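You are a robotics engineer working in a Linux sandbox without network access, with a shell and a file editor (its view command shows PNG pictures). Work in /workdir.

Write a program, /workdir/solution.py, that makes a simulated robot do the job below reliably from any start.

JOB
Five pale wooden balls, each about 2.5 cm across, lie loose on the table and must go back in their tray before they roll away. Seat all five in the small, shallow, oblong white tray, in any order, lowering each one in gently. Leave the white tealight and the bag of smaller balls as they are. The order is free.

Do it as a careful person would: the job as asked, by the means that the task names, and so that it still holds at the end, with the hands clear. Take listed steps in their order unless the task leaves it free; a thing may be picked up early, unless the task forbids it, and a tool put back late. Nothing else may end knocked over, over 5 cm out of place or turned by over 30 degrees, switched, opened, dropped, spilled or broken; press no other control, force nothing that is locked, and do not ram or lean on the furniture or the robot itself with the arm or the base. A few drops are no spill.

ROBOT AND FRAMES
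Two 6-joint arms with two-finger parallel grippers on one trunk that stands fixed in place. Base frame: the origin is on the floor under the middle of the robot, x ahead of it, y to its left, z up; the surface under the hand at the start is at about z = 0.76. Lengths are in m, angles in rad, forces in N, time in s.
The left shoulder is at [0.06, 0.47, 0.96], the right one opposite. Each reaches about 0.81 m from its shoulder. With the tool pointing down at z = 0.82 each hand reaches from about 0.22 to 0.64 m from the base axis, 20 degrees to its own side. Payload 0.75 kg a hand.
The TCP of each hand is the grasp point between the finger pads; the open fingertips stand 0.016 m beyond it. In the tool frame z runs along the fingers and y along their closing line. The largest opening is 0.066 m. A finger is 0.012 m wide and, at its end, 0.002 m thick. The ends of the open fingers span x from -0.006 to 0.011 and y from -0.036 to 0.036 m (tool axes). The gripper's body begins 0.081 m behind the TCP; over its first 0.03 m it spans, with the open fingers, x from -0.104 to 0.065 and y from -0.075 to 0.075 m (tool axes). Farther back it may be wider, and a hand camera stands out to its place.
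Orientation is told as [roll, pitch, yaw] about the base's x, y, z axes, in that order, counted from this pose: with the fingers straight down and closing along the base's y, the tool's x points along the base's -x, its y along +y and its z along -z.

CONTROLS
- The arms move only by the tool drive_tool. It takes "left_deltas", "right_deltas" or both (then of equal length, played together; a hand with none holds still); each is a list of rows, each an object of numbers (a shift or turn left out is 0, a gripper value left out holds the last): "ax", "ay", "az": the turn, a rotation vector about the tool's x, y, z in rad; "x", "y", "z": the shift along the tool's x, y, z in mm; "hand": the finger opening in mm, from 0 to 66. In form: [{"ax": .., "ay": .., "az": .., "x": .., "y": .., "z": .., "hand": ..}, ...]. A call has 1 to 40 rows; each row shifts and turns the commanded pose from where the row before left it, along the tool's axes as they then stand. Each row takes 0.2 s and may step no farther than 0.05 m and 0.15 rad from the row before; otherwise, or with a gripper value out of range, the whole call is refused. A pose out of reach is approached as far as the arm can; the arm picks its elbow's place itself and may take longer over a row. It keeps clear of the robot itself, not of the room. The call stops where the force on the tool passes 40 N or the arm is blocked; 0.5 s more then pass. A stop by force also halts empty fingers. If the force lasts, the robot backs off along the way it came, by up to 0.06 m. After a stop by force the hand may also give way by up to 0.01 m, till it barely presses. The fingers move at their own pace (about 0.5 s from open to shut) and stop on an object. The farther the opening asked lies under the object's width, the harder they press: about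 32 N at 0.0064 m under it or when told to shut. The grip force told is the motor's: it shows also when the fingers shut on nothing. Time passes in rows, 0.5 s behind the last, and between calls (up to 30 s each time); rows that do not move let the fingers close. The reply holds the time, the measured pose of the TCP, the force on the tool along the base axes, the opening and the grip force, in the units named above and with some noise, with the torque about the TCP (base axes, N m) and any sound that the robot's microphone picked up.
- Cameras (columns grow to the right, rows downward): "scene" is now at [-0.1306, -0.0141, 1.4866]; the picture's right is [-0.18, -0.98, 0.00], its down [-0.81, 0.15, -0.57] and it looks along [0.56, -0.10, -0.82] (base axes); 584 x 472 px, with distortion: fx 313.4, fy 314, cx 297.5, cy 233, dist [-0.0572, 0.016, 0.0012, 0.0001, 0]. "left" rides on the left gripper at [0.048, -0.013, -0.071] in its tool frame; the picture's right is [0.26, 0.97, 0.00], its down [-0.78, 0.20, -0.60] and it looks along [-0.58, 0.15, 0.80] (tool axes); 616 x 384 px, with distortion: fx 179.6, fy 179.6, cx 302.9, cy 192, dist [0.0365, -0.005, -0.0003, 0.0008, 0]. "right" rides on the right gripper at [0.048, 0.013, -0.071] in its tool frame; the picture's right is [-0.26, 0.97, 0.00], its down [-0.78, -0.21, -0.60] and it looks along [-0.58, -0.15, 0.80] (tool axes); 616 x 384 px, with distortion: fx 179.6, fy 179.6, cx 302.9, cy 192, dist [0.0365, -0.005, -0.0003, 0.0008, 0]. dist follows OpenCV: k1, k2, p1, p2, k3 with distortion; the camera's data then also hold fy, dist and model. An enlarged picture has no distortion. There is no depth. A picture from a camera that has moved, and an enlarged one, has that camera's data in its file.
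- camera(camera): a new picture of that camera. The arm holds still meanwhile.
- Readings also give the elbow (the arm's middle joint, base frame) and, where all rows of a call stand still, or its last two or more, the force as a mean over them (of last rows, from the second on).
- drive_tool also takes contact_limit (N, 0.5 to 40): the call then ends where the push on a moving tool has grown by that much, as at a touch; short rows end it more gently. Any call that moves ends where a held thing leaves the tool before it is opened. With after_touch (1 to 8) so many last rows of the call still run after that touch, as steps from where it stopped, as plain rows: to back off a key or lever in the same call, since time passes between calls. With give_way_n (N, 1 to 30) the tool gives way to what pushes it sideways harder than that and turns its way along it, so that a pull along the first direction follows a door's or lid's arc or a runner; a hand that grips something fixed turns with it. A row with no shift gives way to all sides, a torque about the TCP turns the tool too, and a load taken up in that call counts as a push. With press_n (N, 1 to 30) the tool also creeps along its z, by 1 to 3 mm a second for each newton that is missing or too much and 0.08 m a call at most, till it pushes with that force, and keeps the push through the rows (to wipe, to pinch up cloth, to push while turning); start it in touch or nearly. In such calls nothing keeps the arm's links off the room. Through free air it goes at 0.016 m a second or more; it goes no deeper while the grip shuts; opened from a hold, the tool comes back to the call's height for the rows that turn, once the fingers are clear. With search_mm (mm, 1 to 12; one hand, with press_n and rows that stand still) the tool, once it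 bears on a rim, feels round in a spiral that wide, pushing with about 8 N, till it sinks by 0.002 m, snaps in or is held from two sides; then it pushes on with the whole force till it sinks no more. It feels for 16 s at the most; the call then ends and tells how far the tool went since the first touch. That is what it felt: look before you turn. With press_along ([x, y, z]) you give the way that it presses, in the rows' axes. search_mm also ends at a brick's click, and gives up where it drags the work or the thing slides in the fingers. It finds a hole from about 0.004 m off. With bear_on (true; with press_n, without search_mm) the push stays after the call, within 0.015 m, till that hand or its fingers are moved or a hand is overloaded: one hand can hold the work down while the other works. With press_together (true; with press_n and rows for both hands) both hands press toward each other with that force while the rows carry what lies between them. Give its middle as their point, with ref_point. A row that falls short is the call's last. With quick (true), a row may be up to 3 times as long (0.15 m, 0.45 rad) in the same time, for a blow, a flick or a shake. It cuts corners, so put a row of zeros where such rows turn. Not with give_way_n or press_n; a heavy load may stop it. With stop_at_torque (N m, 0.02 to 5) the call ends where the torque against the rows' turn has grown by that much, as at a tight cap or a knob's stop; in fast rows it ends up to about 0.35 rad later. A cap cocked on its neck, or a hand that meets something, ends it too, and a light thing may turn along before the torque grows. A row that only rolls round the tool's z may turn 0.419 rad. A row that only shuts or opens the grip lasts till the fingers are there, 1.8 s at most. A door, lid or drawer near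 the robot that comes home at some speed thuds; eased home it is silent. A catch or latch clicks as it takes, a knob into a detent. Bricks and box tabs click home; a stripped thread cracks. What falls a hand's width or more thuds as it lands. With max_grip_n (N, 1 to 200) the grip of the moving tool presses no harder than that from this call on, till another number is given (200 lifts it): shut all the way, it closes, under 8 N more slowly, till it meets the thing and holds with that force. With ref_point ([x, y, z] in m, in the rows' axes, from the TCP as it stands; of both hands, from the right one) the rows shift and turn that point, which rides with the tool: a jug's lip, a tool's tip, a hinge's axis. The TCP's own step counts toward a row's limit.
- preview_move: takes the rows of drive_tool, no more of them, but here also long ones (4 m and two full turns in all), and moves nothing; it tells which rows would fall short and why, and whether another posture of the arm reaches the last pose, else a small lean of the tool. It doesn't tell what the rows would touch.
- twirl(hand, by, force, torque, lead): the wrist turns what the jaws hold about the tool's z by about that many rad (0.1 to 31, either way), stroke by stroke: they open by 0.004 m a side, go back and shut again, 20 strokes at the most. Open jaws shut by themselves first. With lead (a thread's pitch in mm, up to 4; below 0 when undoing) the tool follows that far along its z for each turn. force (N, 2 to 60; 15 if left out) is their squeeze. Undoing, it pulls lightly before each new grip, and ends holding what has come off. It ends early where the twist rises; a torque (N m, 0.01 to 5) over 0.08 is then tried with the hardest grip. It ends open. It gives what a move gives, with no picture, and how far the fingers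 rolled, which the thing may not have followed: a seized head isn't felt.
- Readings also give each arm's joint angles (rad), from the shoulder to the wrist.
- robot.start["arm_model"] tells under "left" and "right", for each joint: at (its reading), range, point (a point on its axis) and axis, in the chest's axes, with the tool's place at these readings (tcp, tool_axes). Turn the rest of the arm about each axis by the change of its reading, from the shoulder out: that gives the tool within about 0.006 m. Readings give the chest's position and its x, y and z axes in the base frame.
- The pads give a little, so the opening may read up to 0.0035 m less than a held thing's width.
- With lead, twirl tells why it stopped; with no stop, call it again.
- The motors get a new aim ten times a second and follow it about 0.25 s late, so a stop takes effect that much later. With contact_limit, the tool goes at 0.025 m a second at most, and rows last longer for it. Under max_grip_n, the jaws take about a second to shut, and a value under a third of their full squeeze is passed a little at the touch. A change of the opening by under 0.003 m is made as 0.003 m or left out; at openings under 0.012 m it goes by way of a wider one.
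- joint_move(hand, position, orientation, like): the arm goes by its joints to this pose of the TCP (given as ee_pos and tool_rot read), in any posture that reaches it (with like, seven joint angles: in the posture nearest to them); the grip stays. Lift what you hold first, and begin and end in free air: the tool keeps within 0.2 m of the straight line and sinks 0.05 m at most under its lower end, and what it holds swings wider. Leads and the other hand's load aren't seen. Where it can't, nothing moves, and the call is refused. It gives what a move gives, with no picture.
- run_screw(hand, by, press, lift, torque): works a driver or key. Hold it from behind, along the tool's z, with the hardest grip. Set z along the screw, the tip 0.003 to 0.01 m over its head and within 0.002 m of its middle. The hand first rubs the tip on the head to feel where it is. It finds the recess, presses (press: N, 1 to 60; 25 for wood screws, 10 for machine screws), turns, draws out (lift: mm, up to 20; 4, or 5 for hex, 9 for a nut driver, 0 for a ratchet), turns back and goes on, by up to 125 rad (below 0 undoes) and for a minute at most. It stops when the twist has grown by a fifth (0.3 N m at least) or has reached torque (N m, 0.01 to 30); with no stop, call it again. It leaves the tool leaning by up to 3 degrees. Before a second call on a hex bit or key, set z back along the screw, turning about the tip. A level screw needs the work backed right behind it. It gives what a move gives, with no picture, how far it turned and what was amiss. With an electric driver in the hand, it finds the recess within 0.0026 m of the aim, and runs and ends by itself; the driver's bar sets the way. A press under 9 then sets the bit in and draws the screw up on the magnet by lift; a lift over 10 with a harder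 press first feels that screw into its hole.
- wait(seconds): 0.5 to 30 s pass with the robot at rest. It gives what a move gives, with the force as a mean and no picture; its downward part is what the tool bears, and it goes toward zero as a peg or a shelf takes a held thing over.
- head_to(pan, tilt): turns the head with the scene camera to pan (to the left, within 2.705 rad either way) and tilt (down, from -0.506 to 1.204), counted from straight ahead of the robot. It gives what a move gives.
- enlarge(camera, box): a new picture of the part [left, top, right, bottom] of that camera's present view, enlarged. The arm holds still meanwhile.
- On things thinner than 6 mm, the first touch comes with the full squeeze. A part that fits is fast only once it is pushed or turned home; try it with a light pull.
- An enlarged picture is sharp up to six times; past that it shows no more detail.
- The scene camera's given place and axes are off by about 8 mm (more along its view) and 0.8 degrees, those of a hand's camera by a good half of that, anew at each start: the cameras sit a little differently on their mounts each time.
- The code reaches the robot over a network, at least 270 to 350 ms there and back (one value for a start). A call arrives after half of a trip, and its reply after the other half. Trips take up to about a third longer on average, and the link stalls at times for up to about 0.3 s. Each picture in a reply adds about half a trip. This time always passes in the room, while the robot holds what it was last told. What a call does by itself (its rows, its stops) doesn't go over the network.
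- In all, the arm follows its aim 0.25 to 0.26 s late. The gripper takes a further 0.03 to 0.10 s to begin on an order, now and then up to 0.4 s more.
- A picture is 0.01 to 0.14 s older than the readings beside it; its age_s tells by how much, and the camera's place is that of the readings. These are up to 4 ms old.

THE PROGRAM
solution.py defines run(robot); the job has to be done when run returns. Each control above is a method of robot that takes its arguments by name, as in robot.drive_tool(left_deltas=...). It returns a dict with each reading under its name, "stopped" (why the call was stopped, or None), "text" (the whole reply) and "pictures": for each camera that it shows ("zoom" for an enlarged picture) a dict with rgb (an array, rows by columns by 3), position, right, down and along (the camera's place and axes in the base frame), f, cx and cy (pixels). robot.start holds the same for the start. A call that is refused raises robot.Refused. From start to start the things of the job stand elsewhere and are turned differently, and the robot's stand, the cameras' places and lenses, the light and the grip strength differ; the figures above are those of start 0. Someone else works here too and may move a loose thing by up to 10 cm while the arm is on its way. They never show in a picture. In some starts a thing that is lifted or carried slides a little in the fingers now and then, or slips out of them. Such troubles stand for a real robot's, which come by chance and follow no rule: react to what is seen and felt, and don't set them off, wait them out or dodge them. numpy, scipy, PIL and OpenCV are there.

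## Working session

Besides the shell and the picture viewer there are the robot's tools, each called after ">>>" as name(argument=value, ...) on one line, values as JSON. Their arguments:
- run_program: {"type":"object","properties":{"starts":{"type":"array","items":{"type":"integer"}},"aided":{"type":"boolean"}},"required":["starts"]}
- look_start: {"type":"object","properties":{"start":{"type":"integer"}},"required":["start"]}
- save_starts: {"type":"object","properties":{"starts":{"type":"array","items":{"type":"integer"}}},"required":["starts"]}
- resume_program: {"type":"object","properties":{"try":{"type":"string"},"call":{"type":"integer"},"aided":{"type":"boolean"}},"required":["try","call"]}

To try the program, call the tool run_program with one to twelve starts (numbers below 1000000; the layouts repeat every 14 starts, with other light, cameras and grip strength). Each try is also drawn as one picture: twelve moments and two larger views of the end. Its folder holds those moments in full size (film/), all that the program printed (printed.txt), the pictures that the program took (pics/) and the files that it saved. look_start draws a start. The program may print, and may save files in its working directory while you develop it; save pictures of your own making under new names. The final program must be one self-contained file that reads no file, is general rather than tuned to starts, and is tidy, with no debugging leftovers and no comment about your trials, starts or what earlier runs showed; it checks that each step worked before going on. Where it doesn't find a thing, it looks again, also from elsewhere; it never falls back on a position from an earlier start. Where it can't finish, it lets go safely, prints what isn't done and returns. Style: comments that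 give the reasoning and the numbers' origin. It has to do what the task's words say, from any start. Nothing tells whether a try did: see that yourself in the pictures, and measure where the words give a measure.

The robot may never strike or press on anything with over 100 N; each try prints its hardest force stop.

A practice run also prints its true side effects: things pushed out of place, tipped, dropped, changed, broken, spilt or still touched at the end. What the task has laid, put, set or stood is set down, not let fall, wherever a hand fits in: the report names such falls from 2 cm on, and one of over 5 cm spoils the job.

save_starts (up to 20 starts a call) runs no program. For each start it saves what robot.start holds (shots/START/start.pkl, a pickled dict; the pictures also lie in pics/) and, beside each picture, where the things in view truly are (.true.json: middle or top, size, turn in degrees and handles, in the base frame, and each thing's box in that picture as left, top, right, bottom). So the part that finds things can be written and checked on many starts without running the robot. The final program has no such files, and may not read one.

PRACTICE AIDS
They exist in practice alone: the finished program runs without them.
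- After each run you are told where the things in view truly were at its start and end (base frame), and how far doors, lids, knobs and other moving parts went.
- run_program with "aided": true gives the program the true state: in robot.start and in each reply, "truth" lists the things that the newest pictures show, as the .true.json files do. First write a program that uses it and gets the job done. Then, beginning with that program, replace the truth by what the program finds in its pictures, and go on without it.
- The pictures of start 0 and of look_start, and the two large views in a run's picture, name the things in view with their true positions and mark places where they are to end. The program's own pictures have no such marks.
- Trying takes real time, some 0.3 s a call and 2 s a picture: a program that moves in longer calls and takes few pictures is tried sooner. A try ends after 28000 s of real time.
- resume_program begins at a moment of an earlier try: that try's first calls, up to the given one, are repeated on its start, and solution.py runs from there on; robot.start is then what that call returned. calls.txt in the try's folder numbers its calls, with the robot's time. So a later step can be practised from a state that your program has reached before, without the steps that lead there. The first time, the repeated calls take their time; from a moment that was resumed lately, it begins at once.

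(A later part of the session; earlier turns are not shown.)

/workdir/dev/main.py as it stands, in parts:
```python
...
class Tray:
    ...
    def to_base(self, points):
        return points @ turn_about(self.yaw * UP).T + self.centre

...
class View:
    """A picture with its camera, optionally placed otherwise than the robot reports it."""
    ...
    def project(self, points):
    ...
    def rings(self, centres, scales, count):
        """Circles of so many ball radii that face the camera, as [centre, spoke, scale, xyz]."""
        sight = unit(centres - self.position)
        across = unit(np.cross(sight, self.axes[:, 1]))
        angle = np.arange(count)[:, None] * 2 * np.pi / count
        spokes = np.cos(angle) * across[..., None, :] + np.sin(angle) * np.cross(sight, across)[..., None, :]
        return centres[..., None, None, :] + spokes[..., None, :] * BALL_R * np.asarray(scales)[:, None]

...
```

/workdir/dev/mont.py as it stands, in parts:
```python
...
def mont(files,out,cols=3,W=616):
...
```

```bash
cd /workdir && sed -n 315,680p dev/main.py
```

```text
    The tray is as white as the table, but the top of its rim is lit, and what a camera sees
    just beyond it lies in the tray's shade. So on all four sides the light falls off across
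    the rim, going away from the camera.
    """
    step, pad = 0.002, 45  # the padding holds half of the tray's diagonal
    steps = np.arange(-reach - pad * step, reach + pad * step, step / 2)
    grid = grid_of(middle[0] + steps, middle[1] + steps, middle[2])
    light = view.sample(view.light, grid)
    slope = np.stack([ndimage.gaussian_filter(light, 1.2, order=order, truncate=2.5)
                      for order in ((1, 0), (0, 1))], axis=-1)
    slope, grid = np.nan_to_num(slope[::2, ::2]), grid[::2, ::2]
    away = (grid - view.position)[..., :2]
    points, _, sides = rim_points(0.008)
    size = len(grid) - 2 * pad
    best = (-1, None)
    for yaw in yaws:
        turn = turn_about(yaw * UP)
        offsets = np.round(points @ turn.T / step).astype(int)[:, :2] + pad
        per_side = []
        for axis in (0, 1):
            normal, tangent = turn[:2, axis], turn[:2, 1 - axis]
            fall = -(slope @ normal) * np.sign(away @ normal) - np.abs(slope @ tangent)
            # A step of 6 % in the light gives this slope. Stronger ones count little more.
            edge = ndimage.maximum_filter(np.tanh(np.maximum(fall, 0) / 0.02), 2)
            for side in (2 * axis, 2 * axis + 1):
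                per_side.append(np.mean([edge[i:i + size, j:j + size] for i, j in offsets[sides == side]], axis=0))
        # The roots favour four fair sides over two perfect ones, such as a sheet's corner.
        score = np.sqrt(np.array(per_side) + 0.02).mean(axis=0) ** 2
        i, j = np.unravel_index(score.argmax(), score.shape)
        if score[i, j] > best[0]:
            best = (score[i, j], Tray(grid[i + pad, j + pad], yaw))
    return best


def refine_tray(view, tray, play):
    """Fit the rim closely. Returns the Tray and, for each side, the evidence at its seen points.

    play is how far x, y, z and yaw are expected to be off; it holds what the view leaves open.
    """
    points, normals, sides = rim_points(0.004)

    def posed(change):
        shift = change * play
        return Tray(tray.centre + shift[:3], tray.yaw + shift[3])

    def evidence(change, blur):
        trial = posed(change)
        rim, outward = trial.to_base(points), normals @ turn_about(trial.yaw * UP).T
        beyond = outward * np.sign(np.sum(outward * (rim - view.position), axis=1))[:, None]
        edge = rim + beyond * TRAY_WALL / 2
        before, after = view.sample(view.light, np.stack([edge - beyond * blur, edge + beyond * blur]))
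        return np.tanh((before - after) / 0.12)

    change = np.zeros(4)
    for blur in (0.003, 0.0012):
        change = minimize(lambda c: c @ c - np.nansum(evidence(c, blur)), change, method="Nelder-Mead",
                          options=dict(initial_simplex=np.vstack([change, change + 0.5 * np.eye(4)]),
                                       xatol=0.02, fatol=0.05)).x
    found = evidence(change, 0.002)
    return posed(change), [found[(sides == side) & np.isfinite(found)] for side in range(4)]


def locate_camera(view, opening):
    """A hand camera's true place from a view of its fingertips, all in tool axes. None if unclear.

    The camera's axes are good to half a degree, but its place can be over a centimetre off.
    Two corners a known opening apart give four equations for the three coordinates.
    """
    corners = np.array([[PAD_X + TIP_HALF_WIDTH, side * opening / 2, TIP_Z] for side in (-1, 1)])
    radius = int(0.05 * view.f[0])  # half the width of a finger's end
    offsets = np.stack(np.meshgrid(*[np.arange(-radius, radius + 1.0)] * 2), axis=-1)
    reach = np.linalg.norm(offsets, axis=-1)
    disc = (reach > 2) & (reach <= radius)
    found = []
    for side, corner in zip((-1, 1), corners):
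        # Look for a dark wedge between the finger's outer edge and its end.
        edges = [unit(view.project(corner + 0.001 * np.array(way)) - view.project(corner))
                 for way in ([FINGER_FLARE, side * FINGER_SLOPE, -1], [-1, 0, 0])]
        inward = unit(edges[0] + edges[1])
        beside = np.arccos(np.clip(offsets @ inward / np.maximum(reach, 1), -1, 1)) - np.arccos(inward @ edges[0])
        inside, outside = disc & (beside < -0.15), disc & (beside > 0.15)
        score = cv2.filter2D(view.raw_light, -1, outside / outside.sum() - inside / inside.sum())
        score = score[radius:-radius, radius:-radius]
        row, col = np.unravel_index(score.argmax(), score.shape)
        if score[row, col] < 0.6:  # a finger is less than half as bright as the table
            return None
        patch = np.exp(view.raw_light[row:row + 2 * radius + 1, col:col + 2 * radius + 1])
        dark = patch < (np.median(patch[inside]) + np.percentile(patch[outside], 30)) / 2
        labels, _ = ndimage.label(dark)
        finger = offsets[labels == np.bincount(labels[inside & dark], minlength=1).argmax()]
        # The corner is the wedge's farthest point up and toward the other finger.
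        out = finger @ unit(np.array([-side * 0.8, -1.0]))
        found.append(finger[out > out.max() - 0.8].mean(axis=0) + [col + radius, row + radius])
    fit = least_squares(lambda shift: (view.project(corners - shift) - found).ravel(), np.zeros(3))
    if np.abs(fit.fun).max() > 0.008 * view.f[0] or np.linalg.norm(fit.x) > 0.035:
        return None
    return view.position + fit.x


# ---------------------------------------------------------------- one arm

class Arm:
    """Moves one hand in true poses, and looks through its camera.

    The hand truly stands turned by some degrees against its reading, about the wrist and
    much the same at neighbouring places. That turn is `twist`; it is measured at each pick.
    """

    def __init__(self, robot, side):
        self.robot, self.side = robot, side
        self.reply = robot.start
        self.shoulder = np.add(robot.start["chest position"], robot.start["arm_model"][side]["point"][1])
        self.outward = np.sign(self.shoulder[1])
        self.twist = np.eye(3)
        self.aim = self.reading()  # the commanded pose, which drive_tool's rows start from
        self.sinking = False
        self.held = None  # centre of the ball in the fingers, in tool axes
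        self.table_rise = 0.0  # how much higher than TABLE_Z this hand last saw the table
        picture = robot.start["pictures"][side]
        position, axes = self.aim
        self.lens = View(picture, axes.T @ (picture["position"] - position), axes.T @ camera_axes(picture))
        self.calibrated = False

    def reading(self):
        return (np.array(self.reply[self.side + "_ee_pos"]),
                Rotation.from_euler("xyz", self.reply[self.side + "_tool_rot"]).as_matrix() @ DOWNWARD)

    def opening(self):
        return self.reply[self.side + "_gripper_width"]

    @staticmethod
    def swing(twist, read_axes):
        """How far a twist about the wrist carries the TCP, beyond what it does to an upright hand."""
        return (twist - np.eye(3)) @ (read_axes[:, 2] + UP) * WRIST_TO_TCP

    def pose(self):
        position, axes = self.reading()
        return position + self.swing(self.twist, axes), self.twist @ axes

    def as_read(self, position, axes):
        read_axes = self.twist.T @ axes
        return position - self.swing(self.twist, read_axes), read_axes

    def reaches(self, positions, axes):
        """Whether the TCP can stand there, with the elbow not straight and the wrist not either."""
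        positions, axes = self.as_read(positions, axes)
        to_wrist = positions - WRIST_TO_TCP * axes[:, 2] - self.shoulder
        span = np.linalg.norm(to_wrist, axis=-1, keepdims=True)
        line = to_wrist / span
        elbow = to_wrist / 2 + unit(UP - line * line[..., 2:]) * np.sqrt(np.maximum(LINK ** 2 - span ** 2 / 4, 0))
        straight_wrist = unit(to_wrist - elbow) @ axes[:, 2] > np.cos(0.3)
        return (span[..., 0] < WRIST_REACH) & (span[..., 0] > 0.15) & ~straight_wrist

    def drive(self, rows, **options):
        self.reply = self.robot.drive_tool(**{self.side + "_deltas": rows}, **options)
        if self.held is not None and self.opening() < 1.4 * BALL_R:
            self.held = None
        return self.reply["stopped"]

    def move(self, position, axes, step=TRAVEL_STEP, sinking=False, **options):
        """Go straight to a pose. Returns why the move was stopped, or None.

        Friction keeps a hand that has moved down 7 mm above its command and 4 mm farther
        from the shoulder. That is steady, so a series of sinking moves lands within a mm.
        """
        goal, goal_axes = self.as_read(position, axes)
        lag = 0.007 * UP + 0.004 * unit((goal - self.shoulder) * [1, 1, 0])
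        if sinking:
            goal = goal - lag
        start, start_axes = self.aim
        turn = turn_vector(start_axes.T @ goal_axes)
        # Slow moves turn slowly too; 0.12 rad a row stays under drive_tool's limit.
        count = int(max(np.linalg.norm(goal - start) / step, np.linalg.norm(turn) / min(0.12, 6 * step))) + 1
        rows = []
        for i in range(count):
            shift = (goal - start) / count @ start_axes @ turn_about(turn * i / count) * 1000
            rows.append(dict(zip(("x", "y", "z", "ax", "ay", "az"), map(float, (*shift, *turn / count)))))
        stopped = None
        for first in range(0, count, 40):
            stopped = self.drive(rows[first:first + 40], **options)
            if stopped:
                break
        now, now_axes = self.reading()
        astray = np.linalg.norm(now - goal) > 0.03 or np.linalg.norm(turn_vector(now_axes.T @ goal_axes)) > 0.1
        if stopped or astray:
            self.aim = now, now_axes
        elif sinking and (self.sinking or start[2] - goal[2] > 0.02):
            self.aim = now - lag, goal_axes
        else:
            self.aim = goal, goal_axes
        self.sinking = sinking and not stopped
        return stopped or ("it fell short" if astray else None)

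    def go(self, position, axes, step=TRAVEL_STEP, sinking=False):
        """A move through free air that has to arrive, with whatever the hand held."""
        holding = self.held is not None
        stopped = self.move(position, axes, step, sinking)
        if holding and self.held is None:
            raise Miss("the ball slipped out of the fingers")
        if stopped:
            raise Miss(f"the {self.side} hand did not arrive: {stopped}")

    def open_to(self, opening):
        self.held = None
        self.drive([{"hand": opening * 1000}])

    def rise(self, z):
        position, axes = self.pose()
        if position[2] < z:
            self.move(position + (z - position[2]) * UP, axes, 2 * SINK_STEP)

    def park(self):
        """Up and out to the side, from where the arm hides nothing of the table's middle."""
        self.rise(TABLE_Z + 0.11)
        for _ in range(2):
            if not self.move(self.shoulder + [0.24, 0.02 * self.outward, 0.04], self.twist @ DOWNWARD):
                break

    def picture(self, point=None, half_width=None):
        """The camera's whole picture, or an enlarged one round a point in tool axes."""
        if point is None:
            return self.robot.camera(camera=self.side)["pictures"][self.side]
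        box = self.lens.box_round(point, half_width)
        return self.robot.enlarge(camera=self.side, box=box)["pictures"]["zoom"]

    def look(self, point=None, half_width=None):
        """The same as a View in the base frame, round a point in the base frame."""
        position, axes = self.pose()
        picture = self.picture(None if point is None else (point - position) @ axes, half_width)
        return View(picture, position + axes @ self.lens.position, axes @ self.lens.axes)

    def calibrate(self):
        """Place the camera by the fingertips, till two different openings agree."""
        places = []
        for opening in (0.066, PICK_OPENING, 0.055):
            self.open_to(opening)
            picture = self.picture(np.array([PAD_X, 0, TIP_Z]), 0.07)
            place = locate_camera(View(picture, self.lens.position, self.lens.axes), self.opening())
            if place is None:
                continue
            for other in places:
                if np.linalg.norm(place - other) < 0.0015:
                    self.lens.position, self.calibrated = (place + other) / 2, True
                    return
            places.append(place)

    def learn_twist(self, sightings):
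        """Update the twist so that views of one resting ball from several poses agree.

        Each sighting is (position as read, axes as read, ball in tool axes).
        """
        before = turn_vector(self.twist)

        def misfit(change):
            twist = turn_about(before + change)
            places = np.array([position + self.swing(twist, axes) + twist @ axes @ ball
                               for position, axes, ball in sightings])
            # A sighting is good to about 0.7 mm; the twist may have changed by some degrees.
            return np.append((places - places.mean(axis=0)) / 0.0007, change / 0.07)

        self.twist = turn_about(before + least_squares(misfit, np.zeros(3), loss="soft_l1").x)


# ---------------------------------------------------------------- planning

def finger_points(opening, depth):
    """Corners of both fingers' ends from a ball's centre that lies `depth` behind the tips."""
    return np.array([[x * (TIP_HALF_WIDTH + FINGER_FLARE * back), side * (opening / 2 + out), depth - back]
                     for back in np.arange(0, 0.033, 0.008) for x in (-1, 0, 1) for side in (-1, 1)
                     for out in (0, TIP_THICKNESS + FINGER_SLOPE * back)])


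def grip_depth(axes):
    """How far the tips may pass a lying ball's centre and stay 2.5 mm off the table: 6 to 9 mm."""
    lowest_corner = -(finger_points(PICK_OPENING, 0) @ axes.T)[:, 2].min()
    return np.clip((BALL_R - 0.0025 - lowest_corner) / -axes[2, 2], 0.006, 0.009)


def clearances(centres, axes, opening, tray, spheres):
    """Least gaps to the tray's walls and to the spheres when the hand comes down round a ball."""
    points = centres[:, None] + finger_points(opening, grip_depth(axes)) @ axes.T
    to_wall = np.full(len(centres), np.inf)
    if tray is not None:
        own_side = np.sign(tray.outside_by(centres))[:, None]
        beside = own_side * (tray.outside_by(points) + TRAY_WALL / 2) - TRAY_WALL / 2
        above = points[..., 2] - tray.centre[2]
        to_wall = np.where(above > 0, np.maximum(beside, above), beside).min(axis=1)
    to_sphere = np.full(len(centres), np.inf)
    for centre, radius in spheres:
        apart = points - centre
        apart[..., 2] = np.maximum(apart[..., 2], 0)  # lower points have come down past its middle
        to_sphere = np.minimum(to_sphere, np.linalg.norm(apart, axis=-1).min(axis=1) - radius)
    return to_wall, to_sphere


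def hand_poses(arm, point):
    """Tool axes worth trying at a point, each with a cost.

    Leaning the fingers away from the shoulder adds reach, and 10 degrees of it lift the
    hand's far side over bowls and the like. Much more brings the camera down to the rim.
    A lean across the closing line would put one fingertip lower than the other.
    """
    away = unit((point - arm.shoulder) * [1, 1, 0])
    for lean in range(-10, 31, 5):
        for spin in range(-90, 91, 15):
            axes = (turn_about(np.radians(lean) * np.cross(away, UP))
                    @ turn_about((np.arctan2(away[1], away[0]) + np.radians(spin)) * UP) @ DOWNWARD)
            roll = np.degrees(np.arcsin(axes[2, 1]))
            yield axes, ((lean - 10) / 8) ** 2 + (roll / 7) ** 2 + (spin / 60) ** 2


def shortfall(gap, wanted):
    """Cost of a gap under the wanted one: the square of the mm that are missing."""
    return (1000 * np.maximum(wanted - gap, 0)) ** 2


def plan_pick(arm, ball, table):
    """(cost, tool axes) for grasping a ball; the cost is infinite out of reach."""
    best = (np.inf, None)
    for axes, cost in hand_poses(arm, ball):
        if cost < best[0] and arm.reaches(ball + np.outer([0, 0.11], UP), axes).all():
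            gaps = clearances(ball[None], axes, PICK_OPENING, table.tray, table.obstacles(but=ball))
            cost += 0.3 * shortfall(min(gaps)[0], 0.008)
            if cost < best[0]:
                best = (cost, axes)
    return best


def plan_seat(arm, tray, seated, poses=None):
    """(cost, tool axes, ball centre) for the best free place in the tray."""
    spots = tray.to_base(grid_of(np.linspace(-0.056, 0.056, 29), np.linspace(-0.018, 0.018, 7),
                                 BALL_Z + TRAY_FLOOR - RIM_Z).reshape(-1, 3))
    own_wall = -tray.outside_by(spots) - TRAY_WALL - BALL_R
    own_gap = np.min([flat_distance(spots, ball) - 2 * BALL_R for ball in seated] or [own_wall + 1], axis=0)
    # Filling the ends first leaves the middle in one piece for the last balls.
    inward = 200 * (0.056 - np.abs(tray.to_local(spots)[:, 0]))
    best = (np.inf, None, None)
    for axes, cost in poses or hand_poses(arm, tray.centre):
        if cost >= best[0] or not arm.reaches(tray.centre + 0.04 * UP, axes):
            continue
        to_wall, to_ball = clearances(spots, axes, RELEASE_OPENING, tray, [(b, BALL_R) for b in seated])
        # A ball that is brushed only rolls aside, so the walls get the wider berth.
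        costs = (cost + inward + shortfall(np.minimum(to_wall, own_wall), 0.006)
                 + 0.4 * shortfall(np.minimum(to_ball, own_gap), 0.004))
        costs[~arm.reaches(spots + 0.055 * UP, axes)] = np.inf
        if costs.min() < best[0]:
            best = (costs.min(), axes, spots[costs.argmin()])
    return best


def plan_rest(arm, takers, table, but):
    """(cost, tool axes, ball centre) for a free place on the table that one of the takers reaches."""
    # From 8 cm inside the table's near edge to where the things at its back begin.
    spots = grid_of(np.arange(0.30, 0.46, 0.02), np.arange(-0.3, 0.31, 0.02), BALL_Z).reshape(-1, 3)
    room = np.min([flat_distance(spots, centre) - radius for centre, radius in table.obstacles(but)]
                  + [table.tray.outside_by(spots) if table.tray else np.ones(len(spots))], axis=0)
    span = np.maximum(flat_distance(spots, arm.shoulder),
                      np.min([flat_distance(spots, taker.shoulder) for taker in takers], axis=0))
    # Up to 0.6 m from the shoulder a hand needs no more than its usual lean.
    costs = 0.02 * shortfall(room, 0.06) + 0.005 * shortfall(-span, -0.6) + 0.002 * shortfall(spots[:, 0], 0.36)
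    for i in np.argsort(costs)[:10]:
        cost, axes = plan_pick(arm, spots[i], table)
        if axes is not None:
            return costs[i] + cost, axes, spots[i]
    return np.inf, None, None
```

>>> run_program(starts=[5], aided=true)

```text
start 5: the program ran to its end; ended at 1441 s after 928 calls; force stops 0; side effects: none; picture: runs/007_start5/film.png
truly, at the start (base frame, m): large wooden ball middle [0.477, 0.149, 0.772], turned -23.0 degrees; ball tray middle [0.449, 0.002, 0.772], turned 98.0 degrees; large wooden ball middle [0.379, 0.173, 0.772], turned 131.0 degrees; large wooden ball middle [0.431, -0.241, 0.772], turned 48.0 degrees; large wooden ball middle [0.38, -0.313, 0.772], turned -67.0 degrees; large wooden ball middle [0.351, -0.051, 0.772], turned -39.0 degrees; tealight middle [0.354, -0.14, 0.768], turned -90.0 degrees; turntable plate middle [0.628, -0.342, 0.782], turned to 0.0 degrees (shut 0.0, open 360.0); black can trigger middle [0.721, 0.113, 0.96], turned to -0.0 degrees (shut 0.0, open 17.0); flared bowl middle [0.64, -0.01, 0.807], turned -90.0 degrees; ribbed bowl middle [0.638, 0.202, 0.804], turned -90.0 degrees; bag of wooden balls middle [0.646, 0.222, 0.776], its own corners [[0.58, 0.18, 0.774], [0.643, 0.145, 0.77], [0.707, 0.253, 0.802], [0.643, 0.289, 0.805]], 86% lying open; black spray paint can middle [0.726, 0.082, 0.874], turned -81.0 degrees; round wooden plaque middle [0.55, -0.55, 0.766], turned -70.0 degrees
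truly, at the end (base frame, m): large wooden ball middle [0.435, 0.077, 0.776], turned -58.0 degrees; ball tray middle [0.437, 0.018, 0.772], turned 98.0 degrees; large wooden ball middle [0.445, -0.022, 0.776], turned 132.0 degrees; large wooden ball middle [0.431, -0.241, 0.772], turned 48.0 degrees; large wooden ball middle [0.38, -0.313, 0.772], turned -67.0 degrees; large wooden ball middle [0.456, 0.299, 0.772], turned 6.0 degrees; round wooden plaque middle [0.55, -0.55, 0.766], turned -70.0 degrees; sanding block middle [0.545, -0.685, 0.775], turned -15.0 degrees; turntable plate middle [0.628, -0.342, 0.782], turned to 0.0 degrees (shut 0.0, open 360.0); tealight middle [0.354, -0.14, 0.768], turned -90.0 degrees; painting turntable middle [0.628, -0.342, 0.768], turned -90.0 degrees; outlet switch middle [0.672, -0.611, 0.798], turned to 14.0 degrees (shut -14.0, open 14.0)
truly, parts that move: turntable plate turns from 0 (shut) to 360 (open) degrees: 0 at the start, 0 to 0 on the way, 0 at the end; black can trigger turns from 0 (shut) to 17 (open) degrees: -0 at the start, -0 to -0 on the way, -0 at the end; outlet switch turns from -14 (shut) to 14 (open) degrees: 14 at the start, 14 to 14 on the way, 14 at the end; wire stand turns from 0 (shut) to 60 (open) degrees: -0 at the start, -0 to -0 on the way, -0 at the end
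Trying again: the left camera does not show the fingertips clearly.
Trying again: the left camera does not show the fingertips clearly.
Trying again: the left camera does not show the fingertips clearly.
Trying again: the right camera does not show the fingertips clearly.
Trying again: the right camera does not show the fingertips clearly.
Trying again: the right camera does not show the fingertips clearly.
Trying again: the ball could not be set into the tray.
Trying again: the ball could not be set into the tray.
Trying again: the ball could not be set into the tray.
Trying again: the ball could not be set into the tray.
Trying again: the ball could not be set into the tray.
Trying again: the ball could not be set into the tray.
Trying again: the ball could not be set into the tray.
Trying again: the ball could not be set into the tray.
Trying again: the ball could not be set into the tray.
Trying again: the right camera does not show the fingertips clearly.
Trying again: the right camera does not show the fingertips clearly.
Trying again: the ball could not be set into the tray.
Trying again: the right camera does not show the fingertips clearly.
Trying again: the right camera does not show the fingertips clearly.
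Trying again: the ball could not be set into the tray.
Trying again: the ball could not be set into the tray.
Not done: 3 of the balls are not seen in the tray.
```

View /workdir/runs/007_start5/film.png

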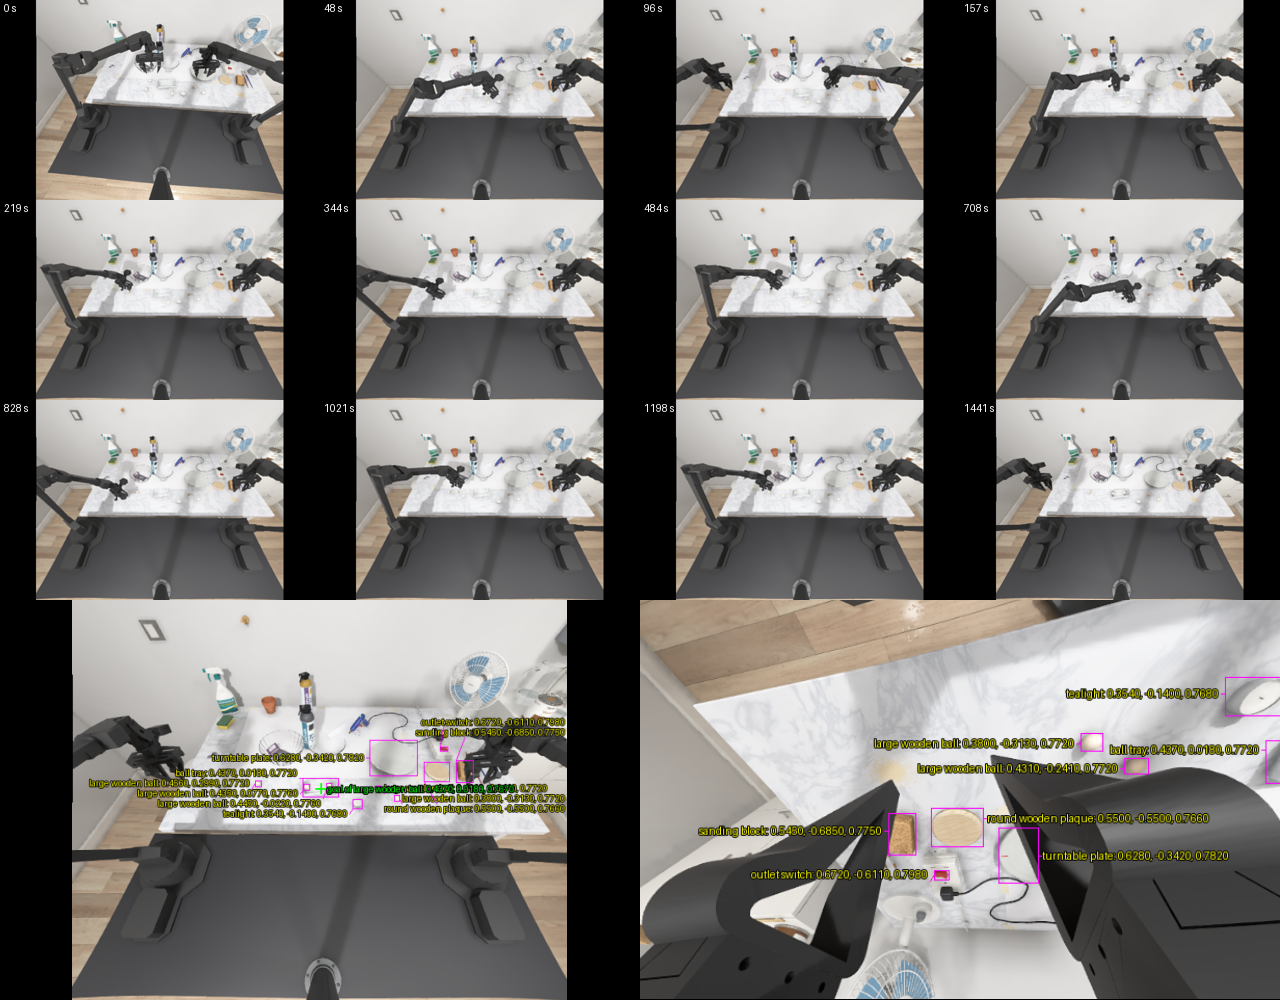

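```bash
cd /workdir && head -150 runs/007_start5/log.txt | cut -c1-260
```

```text
    1 2.8 park left 10 [0.3017, 0.4878, 0.9975] [13.5, -0.2, 5.8] 0.066 0.1 
    2 5.0 park right 7 [0.3012, -0.4874, 0.9981] [11.5, -0.8, 1.0] 0.066 0.0 
survey [v7] tray ([451.9, 2.4], 97.5) loose [[383.2, 175.4], [482.4, 150.8], [352.8, -50.6], [379.8, -314.7], [432.0, -242.6]] seated [] tea [ 0.355 -0.141  0.775]
choose [v7] ('left', [383.2, 175.4, 772.5], None)
    10 14.8 pick left 10 [0.3624, 0.1564, 0.8943] [-10.3, 10.9, 0.0] 0.066 0.1 
    11 15.8 open_to left 1 [0.3634, 0.1548, 0.894] [-6.5, 8.9, 0.8] 0.066 0.1 
    13 17.5 open_to left 1 [0.3631, 0.1538, 0.894] [-7.0, 6.4, 1.8] 0.044 0.0 
    15 19.1 open_to left 1 [0.3633, 0.1535, 0.8941] [-6.5, 8.7, 1.9] 0.0551 0.1 
calibrate [v10] ('left', False, [48.1, -13.0, -70.5])
PRINT Trying again: the left camera does not show the fingertips clearly.
    17 22.4 park left 10 [0.2988, 0.4883, 0.9914] [0.3, 0.2, -10.5] 0.0551 0.1 
survey [v15] tray ([451.9, 2.4], 97.5) loose [[383.2, 175.4], [482.4, 150.8], [352.8, -50.7], [379.8, -314.6], [431.9, -242.6]] seated [] tea [ 0.355 -0.141  0.775]
choose [v15] ('left', [482.4, 150.8, 772.5], None)
    23 30.9 pick left 11 [0.4633, 0.1285, 0.8927] [-14.7, 13.8, -2.6] 0.0551 0.1 
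    24 32.1 open_to left 1 [0.4643, 0.1274, 0.8923] [-16.1, 14.0, -1.3] 0.066 0.1 
    26 33.8 open_to left 1 [0.4648, 0.1269, 0.8925] [-15.4, 12.9, -2.0] 0.044 0.0 
    28 35.6 open_to left 1 [0.4647, 0.1267, 0.8925] [-5.1, 5.9, 1.8] 0.0551 0.0 
calibrate [v18] ('left', False, [48.1, -13.0, -70.5])
PRINT Trying again: the left camera does not show the fingertips clearly.
    30 39.2 park left 11 [0.3031, 0.488, 0.9961] [12.4, 0.3, 2.5] 0.0551 0.1 
survey [v23] tray ([452.0, 2.7], 97.6) loose [[383.2, 175.4], [482.4, 150.8], [352.8, -50.6], [379.8, -314.7], [431.9, -242.5]] seated [] tea [ 0.354 -0.14   0.775]
choose [v23] ('left', [352.8, -50.6, 772.5], None)
    36 48.4 pick left 15 [0.329, -0.0628, 0.8929] [-13.2, 27.3, -3.8] 0.0551 0.0 
    37 49.6 open_to left 1 [0.329, -0.065, 0.8933] [-14.0, 29.1, -3.4] 0.066 0.1 
    39 51.2 open_to left 1 [0.329, -0.0652, 0.8935] [-8.7, 16.8, -1.6] 0.044 0.0 
    41 52.9 open_to left 1 [0.329, -0.0653, 0.8934] [-2.8, 7.2, 1.6] 0.0551 0.0 
calibrate [v26] ('left', False, [48.1, -13.0, -70.5])
PRINT Trying again: the left camera does not show the fingertips clearly.
    43 57.2 park left 15 [0.2979, 0.4867, 0.9907] [1.1, 0.4, -10.0] 0.0551 0.0 
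survey [v31] tray ([451.9, 2.4], 97.5) loose [[383.2, 175.4], [482.5, 150.8], [352.9, -50.7], [379.8, -314.7], [432.0, -242.6]] seated [] tea [ 0.355 -0.141  0.775]
choose [v31] ('right', [352.9, -50.7, 772.5], None)
    49 65.5 pick right 12 [0.3302, -0.0352, 0.8919] [-7.1, -14.5, -1.7] 0.066 0.1 
    50 66.5 open_to right 1 [0.3297, -0.0343, 0.8913] [-6.4, -11.8, 1.8] 0.066 0.0 
    52 68.2 open_to right 1 [0.3301, -0.0335, 0.8913] [-7.6, -14.3, -0.3] 0.044 0.1 
    54 69.9 open_to right 1 [0.3301, -0.0332, 0.8914] [-3.8, -7.0, 2.2] 0.0551 0.1 
calibrate [v34] ('right', False, [47.8, 12.2, -72.0])
PRINT Trying again: the right camera does not show the fingertips clearly.
    56 73.6 park right 12 [0.299, -0.487, 0.9941] [2.4, 0.2, -8.6] 0.0551 0.0 
survey [v39] tray ([451.9, 2.4], 97.5) loose [[383.2, 175.4], [482.4, 150.8], [352.8, -50.7], [379.8, -314.7], [431.9, -242.5]] seated [] tea [ 0.354 -0.141  0.775]
choose [v39] ('right', [379.8, -314.7, 772.5], None)
    62 80.9 pick right 7 [0.3653, -0.2899, 0.8928] [-9.6, -6.4, 0.9] 0.0551 0.0 
    63 82.1 open_to right 1 [0.3674, -0.2876, 0.8928] [-10.3, -5.6, -1.4] 0.066 0.1 
    65 83.9 open_to right 1 [0.3671, -0.2869, 0.8928] [-7.4, -3.7, -0.2] 0.044 0.0 
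    67 85.4 open_to right 1 [0.3671, -0.2865, 0.8929] [-7.2, -3.4, 0.1] 0.0551 0.1 
calibrate [v42] ('right', False, [47.8, 12.2, -72.0])
PRINT Trying again: the right camera does not show the fingertips clearly.
    69 88.1 park right 7 [0.299, -0.4872, 0.9942] [1.0, 0.9, -7.6] 0.0551 0.1 
survey [v47] tray ([451.9, 2.4], 97.5) loose [[383.2, 175.4], [482.4, 150.7], [352.8, -50.6], [379.8, -314.7], [432.0, -242.6]] seated [] tea [ 0.355 -0.141  0.775]
choose [v47] ('right', [432.0, -242.6, 772.5], None)
    75 95.8 pick right 8 [0.4154, -0.2198, 0.8929] [-9.0, -7.6, 0.5] 0.0551 0.0 
    76 96.8 open_to right 1 [0.4166, -0.2178, 0.8921] [-9.4, -7.4, 1.2] 0.066 0.1 
    78 98.5 open_to right 1 [0.417, -0.2174, 0.8923] [-7.6, -5.0, 2.4] 0.044 0.0 
    80 100.2 open_to right 1 [0.4172, -0.217, 0.8923] [-3.4, -3.5, 3.7] 0.0551 0.1 
calibrate [v50] ('right', False, [47.8, 12.2, -72.0])
PRINT Trying again: the right camera does not show the fingertips clearly.
    82 103.2 park right 8 [0.2996, -0.488, 0.9955] [8.2, -0.3, -2.3] 0.0551 0.1 
survey [v55] tray ([451.9, 2.4], 97.5) loose [[383.2, 175.4], [482.5, 150.8], [352.8, -50.7], [379.8, -314.7], [432.0, -242.6]] seated [] tea [ 0.355 -0.141  0.775]
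choose [v55] ('left', [383.2, 175.4, 772.5], None)
    88 111.3 pick left 10 [0.3611, 0.1563, 0.8941] [-10.2, 11.3, 0.3] 0.0551 0.1 
    89 112.3 open_to left 1 [0.362, 0.1537, 0.8932] [-7.9, 9.5, 1.0] 0.066 0.1 
    91 114.0 open_to left 1 [0.363, 0.1526, 0.8932] [-0.7, 2.9, 3.5] 0.044 0.0 
    93 115.7 open_to left 1 [0.3626, 0.1529, 0.8931] [-7.2, 7.7, -1.2] 0.0551 0.0 
calibrate [v58] ('left', True, [47.9, -12.4, -67.6])
    95 117.4 open_to left 1 [0.3622, 0.1532, 0.8932] [-10.4, 11.0, -0.9] 0.044 0.0 
    96 119.2 pick left 5 [0.3629, 0.1524, 0.867] [2.9, -3.0, 6.7] 0.044 0.1 
sight_ball [v59] [387.2, 177.9, 770.7] vs expected [4.0, 2.5, -1.8] tool [17.0, 35.5, 94.7] err [8.2, 4.9, -1.3] arcs [(1.0, 1.0)]
    98 121.4 pick left 5 [0.3883, 0.1772, 0.8472] [3.2, -3.0, 6.6] 0.044 0.0 
sight_ball [v60] [382.4, 178.7, 768.6] vs expected [-4.8, 0.8, -2.2] tool [20.4, -2.6, 76.1] err [3.4, 5.7, -3.4] arcs [(1.0, 1.0)]
    100 123.7 pick left 5 [0.3849, 0.1777, 0.811] [3.1, -2.4, 6.1] 0.044 0.0 
sight_ball [v61] [380.9, 175.5, 768.4] vs expected [-1.5, -3.2, -0.1] tool [9.6, -4.2, 41.5] err [1.9, 2.5, -3.6] arcs [(1.0, 1.0)]
learn_twist [v61] [-4.2  2.7  5.8]
    102 125.3 pick left 2 [0.3768, 0.1765, 0.8185] [-1.7, 1.6, -10.5] 0.044 0.0 
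    103 127.1 pick left 5 [0.3811, 0.171, 0.8032] [2.9, -1.6, 5.2] 0.044 0.0 
sight_ball [v62] [382.7, 175.5, 769.3] vs expected [0.7, 0.4, -0.1] tool [6.5, 0.7, 32.5] err [3.7, 2.5, -2.7] arcs [(1.0, 1.0)]
    105 128.8 pick left 2 [0.3811, 0.171, 0.7882] [-0.6, 0.1, 5.4] 0.044 0.0 
sight_ball [v63] [382.7, 175.5, 768.9] vs expected [-0.1, -0.0, -0.4] tool [3.8, 0.7, 18.2] err [3.7, 2.5, -3.1] arcs [(1.0, 1.0)]
    107 130.9 pick left 4 [0.3814, 0.1714, 0.7761] [-3.5, 1.9, 5.4] 0.044 0.0 
sight_ball [v64] [382.9, 175.7, 768.8] vs expected [0.2, 0.2, -0.1] tool [1.4, 0.6, 6.4] err [3.9, 2.7, -3.2] arcs [(1.0, 1.0)]
    109 132.9 pick left 1 [0.3815, 0.1714, 0.7757] [-4.1, 2.2, 6.7] 0.0235 19.1 
    110 135.2 pick left 7 [0.3796, 0.1745, 0.8069] [-3.3, 1.3, -10.6] 0.0235 19.2 
    111 138.6 carry left 13 [0.4458, 0.0359, 0.8229] [-16.8, 20.1, 1.5] 0.0219 14.1 
sight_tray [v65] OK vs expected [1.6, 4.5, -0.7] 0.9 err [3.4, 4.7, -4.4] 0.4 ev [(11, 1.0), (9, 0.08), (16, -0.03), (22, 0.82)] balls []
    113 140.4 carry left 2 [0.442, 0.0552, 0.8022] [18.2, -20.7, -5.0] 0.0219 19.5 
sight_tray [v66] NONE vs expected [-1.9, -1.0, 0.1] -0.9 err [0.8, 3.1, -4.4] -1.4 ev [(12, 0.83), (10, 0.08), (7, -0.61), (19, 0.54)] balls None
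    115 146.8 carry left 25 [0.3616, 0.3309, 0.8157] [11.8, -7.0, -6.4] 0.0219 19.4 
survey [v71] tray ([451.9, 2.4], 97.5) loose [[482.5, 150.7], [352.8, -50.7], [379.8, -314.7], [431.9, -242.6]] seated [] tea [ 0.355 -0.141  0.775]
    121 157.3 carry left 26 [0.447, 0.0399, 0.8234] [-16.3, 19.9, 1.1] 0.0219 19.7 
sight_tray [v72] OK vs expected [-0.4, -0.0, -0.1] -0.2 err [2.2, 4.1, -3.9] -0.7 ev [(13, 1.0), (8, 0.08), (16, -0.03), (22, 0.82)] balls []
    123 159.1 carry left 2 [0.4429, 0.0548, 0.8031] [18.4, -21.0, -5.2] 0.0219 19.8 
sight_tray [v73] NONE vs expected [-1.1, -0.8, 0.1] -0.8 err [1.3, 3.5, -3.8] -1.2 ev [(12, 0.83), (10, 0.13), (8, -0.52), (19, 0.57)] balls None
    125 165.4 carry left 25 [0.3618, 0.3302, 0.8153] [12.9, -7.5, -7.0] 0.0219 19.9 
survey [v78] tray ([451.9, 2.4], 97.5) loose [[482.4, 150.8], [352.9, -50.7], [379.8, -314.7], [432.0, -242.5]] seated [] tea [ 0.355 -0.141  0.775]
    131 176.2 carry left 26 [0.4462, 0.0395, 0.8231] [-17.1, 20.5, 0.1] 0.0219 20.1 
sight_tray [v79] OK vs expected [-0.4, 0.0, -0.2] -0.1 err [2.0, 4.2, -4.0] -0.5 ev [(13, 1.0), (8, 0.1), (16, -0.16), (23, 0.81)] balls []
    133 178.1 carry left 2 [0.4415, 0.0553, 0.8023] [18.4, -21.8, -5.0] 0.0219 19.8 
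sight_tray [v80] NONE vs expected [-0.8, -0.9, -0.2] -0.5 err [1.3, 3.4, -4.2] -0.9 ev [(12, 0.83), (10, 0.1), (7, -0.44), (18, 0.56)] balls None
    135 184.4 carry left 25 [0.3619, 0.3315, 0.8144] [12.5, -7.4, -7.1] 0.0219 19.9 
survey [v85] tray ([452.0, 2.4], 97.5) loose [[482.4, 150.7], [352.8, -50.6], [379.8, -314.7], [431.9, -242.6]] seated [] tea [ 0.355 -0.141  0.775]
    141 191.7 carry left 9 [0.4582, 0.2933, 0.8225] [-14.7, 6.9, 2.0] 0.0219 19.5 
check_held [v86] [1.3, 0.0, 2.4]
    143 193.8 lower left 4 [0.461, 0.2923, 0.8023] [3.0, -2.2, 6.0] 0.0219 20.1 
    144 195.9 lower left 7 [0.4598, 0.295, 0.7824] [2.7, -1.3, 5.1] 0.0219 19.0 
    145 197.3 lower left 3 [0.4605, 0.2952, 0.7761] [1.8, -1.4, 12.5] 0.0219 19.2 
    146 198.5 open_to left 1 [0.4637, 0.3026, 0.7766] [4.0, 2.8, 15.1] 0.0428 0.1 
    147 200.9 lower left 8 [0.4562, 0.3064, 0.811] [-1.8, 1.3, -9.8] 0.0439 0.1 
lower [v86] True at [458.8, 299.7, 768.8] lean 10 roll 0
PRINT Trying again: the ball could not be set into the tray.
    148 202.3 rise left 3 [0.4504, 0.3104, 0.8558] [-1.7, 0.5, -9.4] 0.0439 0.0 
    149 204.6 park left 7 [0.3035, 0.4926, 0.9918] [10.4, 0.6, 0.1] 0.0439 0.0 
survey [v91] tray ([451.9, 2.4], 97.6) loose [[465.0, 304.4], [482.4, 150.8], [352.8, -50.7], [379.7, -314.7], [431.9, -242.6]] seated [] tea [ 0.355 -0.141  0.775]
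choose [v91] ('left', [465.0, 304.4, 772.5], None)
    155 211.8 pick left 8 [0.4473, 0.2781, 0.8926] [-13.2, 8.1, 0.9] 0.0439 0.0 
    156 212.8 open_to left 1 [0.4496, 0.2762, 0.8926] [-12.9, 8.2, -1.1] 0.0439 0.0 
    157 214.6 pick left 5 [0.4512, 0.2748, 0.8655] [3.7, -0.7, 5.9] 0.0439 0.1 
sight_ball [v92] [457.7, 303.8, 768.0] vs expected [-6.1, -0.2, -4.5] tool [22.2, 26.1, 92.9] err [-0.3, 3.8, -4.0] arcs [(1.0, 1.0)]
    159 216.7 pick left 4 [0.4586, 0.2973, 0.8467] [3.9, -2.4, 6.5] 0.0439 0.0 
sight_ball [v93] [457.4, 303.0, 768.1] vs expected [-0.3, -0.9, 0.1] tool [16.8, 1.2, 75.0] err [-0.6, 3.0, -3.9] arcs [(1.0, 1.0)]
    161 219.0 pick left 5 [0.4588, 0.2979, 0.8127] [3.2, -1.9, 6.1] 0.0439 0.0 
sight_ball [v94] [459.0, 302.3, 768.2] vs expected [1.6, -0.7, 0.1] tool [8.6, 0.4, 41.9] err [1.0, 2.3, -3.8] arcs [(1.0, 1.0)]
learn_twist [v94] [-5.7  0.8  6.1]
    163 220.8 pick left 2 [0.4581, 0.3005, 0.8241] [-7.4, 2.9, -5.0] 0.0439 0.0 
    164 222.6 pick left 5 [0.463, 0.2981, 0.804] [4.1, -2.4, 6.7] 0.0439 0.2 
sight_ball [v95] [460.0, 301.8, 769.7] vs expected [-0.3, -0.3, 0.0] tool [8.9, -1.3, 32.5] err [2.0, 1.8, -2.3] arcs [(1.0, 1.0)]
    166 224.2 pick left 2 [0.4619, 0.2983, 0.7892] [4.5, -1.6, 5.9] 0.0439 0.1 
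sight_ball [v96] [460.4, 302.2, 769.7] vs expected [0.4, 0.3, 0.0] tool [4.7, -0.7, 18.2] err [2.4, 2.2, -2.3] arcs [(1.0, 1.0)]
    168 226.3 pick left 4 [0.4616, 0.2983, 0.7768] [1.1, 0.5, 6.7] 0.0439 0.0 
sight_ball [v97] [460.5, 302.4, 769.4] vs expected [0.1, 0.2, -0.3] tool [2.1, -0.3, 6.4] err [2.5, 2.4, -2.6] arcs [(1.0, 1.0)]
    170 228.6 pick left 1 [0.4614, 0.2964, 0.7763] [4.0, -1.9, 6.4] 0.0233 18.7 
    171 230.8 pick left 7 [0.4556, 0.2997, 0.8069] [-1.5, 1.1, -9.9] 0.0233 18.4 
    172 236.1 carry left 22 [0.4436, 0.0407, 0.8223] [-18.1, 19.9, 0.6] 0.0214 20.2 
sight_tray [v98] NONE vs expected [1.5, 6.8, 0.4] 1.6 err [3.5, 11.1, -2.7] 1.2 ev [(15, 0.8), (10, -0.24), (16, -0.25), (19, 0.89)] balls None
    174 242.4 carry left 25 [0.3609, 0.3187, 0.8152] [12.3, -7.8, -5.8] 0.0214 19.5 
survey [v103] tray ([451.9, 2.4], 97.5) loose [[482.4, 150.8], [352.8, -50.7], [379.8, -314.7], [431.9, -242.5]] seated [] tea [ 0.354 -0.141  0.775]
    180 253.0 carry left 25 [0.4444, 0.0413, 0.8226] [-17.0, 21.0, 0.4] 0.0214 19.5 
sight_tray [v104] NONE vs expected [1.0, 6.6, 0.2] 1.6 err [3.6, 10.8, -2.9] 1.2 ev [(15, 0.75), (10, -0.23), (16, -0.19), (20, 0.89)] balls None
    182 259.5 carry left 25 [0.3612, 0.3192, 0.8145] [12.3, -6.6, -6.5] 0.0214 19.9 
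survey [v109] tray ([451.9, 2.4], 97.5) loose [[482.4, 150.7], [352.8, -50.7], [379.8, -314.7], [432.0, -242.6]] seated [] tea [ 0.356 -0.14   0.775]
    188 270.1 carry left 25 [0.4431, 0.0408, 0.8225] [-17.1, 20.4, 0.7] 0.0214 19.7 
sight_tray [v110] NONE vs expected [1.1, 6.7, -0.2] 1.6 err [3.3, 10.9, -3.3] 1.2 ev [(15, 0.8), (10, -0.21), (16, -0.26), (20, 0.89)] balls None
    190 276.4 carry left 25 [0.3618, 0.3183, 0.8148] [12.4, -7.7, -6.8] 0.0214 20.0 
survey [v115] tray ([451.9, 2.4], 97.5) loose [[482.4, 150.8], [352.8, -50.7], [379.7, -314.6], [432.0, -242.5]] seated [] tea [ 0.355 -0.141  0.775]
    196 283.7 carry left 9 [0.4546, 0.2935, 0.8234] [-14.1, 6.4, 1.6] 0.0214 20.0 
check_held [v116] [2.7, 0.0, 1.0]
    198 285.8 lower left 4 [0.4581, 0.2917, 0.8031] [4.0, -2.3, 6.1] 0.0214 19.7 
    199 288.0 lower left 7 [0.4586, 0.2929, 0.7817] [2.4, -2.0, 5.4] 0.0214 20.0 
    200 289.4 lower left 3 [0.4593, 0.2925, 0.7763] [3.6, -1.9, 8.9] 0.0214 19.6 
    201 290.6 open_to left 1 [0.463, 0.3007, 0.7767] [1.0, 6.6, 12.2] 0.0432 0.1 
    202 293.0 lower left 8 [0.4556, 0.3047, 0.8114] [-3.7, 0.4, -10.0] 0.0444 0.0 
lower [v116] True at [455.3, 297.8, 769.4] lean 10 roll 0
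PRINT Trying again: the ball could not be set into the tray.
```

```bash
cd /workdir && cat > dev/vw.py <<'EOF'
import pickle,sys,numpy as np,cv2,importlib,glob
sys.path.insert(0,'/workdir/dev')
from mont import mont
import main as M
np.set_printoptions(precision=4,suppress=True,linewidth=200)
def rundir(r):
    g=sorted(glob.glob(f'/workdir/runs/{r}'))+sorted(glob.glob(f'/workdir/runs/{r}*'))
    return g[0]
def load(r): return pickle.load(open(rundir(r)+'/views.pkl','rb'))
def rgb(rec): return cv2.imdecode(rec['png'],1)
def view(rec):
    p=dict(rec['pic']); p['rgb']=rgb(rec)
    return M.View(p,rec['position'],rec['axes'])
def outline(t,inset=0):
    a=np.linspace(0,np.pi/2,6); P=[]
    H=M.TRAY_HALF-M.TRAY_CORNER; r=M.TRAY_CORNER-inset
    for k,(sx,sy) in enumerate([(1,1),(-1,1),(-1,-1),(1,-1)]):
        for b in a+k*np.pi/2: P.append([sx*H[0]+r*np.cos(b),sy*H[1]+r*np.sin(b),0])
    P=np.array(P); Q=[]
    for i in range(len(P)):
        for s in np.linspace(0,1,8,endpoint=False): Q.append(P[i]*(1-s)+P[(i+1)%len(P)]*s)
    return t.to_base(np.array(Q))
def draw(rec,idx='',stretch=False,marks=True):
    v=view(rec); im=np.ascontiguousarray(rgb(rec)[...,::-1])
    if stretch:
        g=im.astype(float); lo=np.percentile(g[g.mean(2)>100],1) if (g.mean(2)>100).any() else 0; hi=np.percentile(g,99.5)
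        im=np.clip((g-lo)/(hi-lo+1)*255,0,255).astype(np.uint8)
    if marks:
      for name,a,k,r in rec['calls']:
        if name=='find_balls':
            for b in r:
                o=v.project(v.rings(b['centre'],[1],24)[:,0]); 
                for p in o: cv2.circle(im,tuple(int(x) for x in p),1,(0,0,255),-1)
        if name=='refine_tray':
            t=M.Tray(**r[0])
            for p in v.project(outline(t)): cv2.circle(im,tuple(int(x) for x in p),1,(0,160,0),-1)
    cv2.putText(im,f"{idx} {rec['stack'][-2]}",(5,18),0,0.55,(255,0,255),2)
    return im
if __name__=='__main__':
    V=load(sys.argv[1]); opts=[a for a in sys.argv[2:] if not a.isdigit()]; ids=[int(a) for a in sys.argv[2:] if a.isdigit()]
    cols=2 if len(ids)<=6 else 3
    mont([draw(V[i],i,'s' in opts,'n' not in opts) for i in ids],'/workdir/tmp.png',cols,1400 if cols==2 else 1500)
EOF
cat dev/mont.py; python3 dev/vw.py 007_start5 8 9 10 32 33 34
```

```text
import sys,cv2,numpy as np
def mont(files,out,cols=3,W=616):
    ims=[]
    for f in files:
        a=cv2.imread(f) if isinstance(f,str) else f
        a=cv2.resize(a,(W,int(a.shape[0]*W/a.shape[1])),interpolation=cv2.INTER_AREA if a.shape[1]>W else cv2.INTER_CUBIC)
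        if isinstance(f,str): cv2.putText(a,f.split('/')[-1][:-4],(4,14),0,0.5,(0,0,255),1)
        ims.append(a)
    rows=[]
    for i in range(0,len(ims),cols):
        r=ims[i:i+cols];H=max(a.shape[0] for a in r)
        c=np.zeros((H,W*cols,3),np.uint8)
        for j,a in enumerate(r): c[:a.shape[0],j*W:(j+1)*W]=a
        rows.append(c)
    cv2.imwrite(out,np.vstack(rows))
if __name__=='__main__':
    mont(sys.argv[4:],sys.argv[1],int(sys.argv[2]),int(sys.argv[3]))
```

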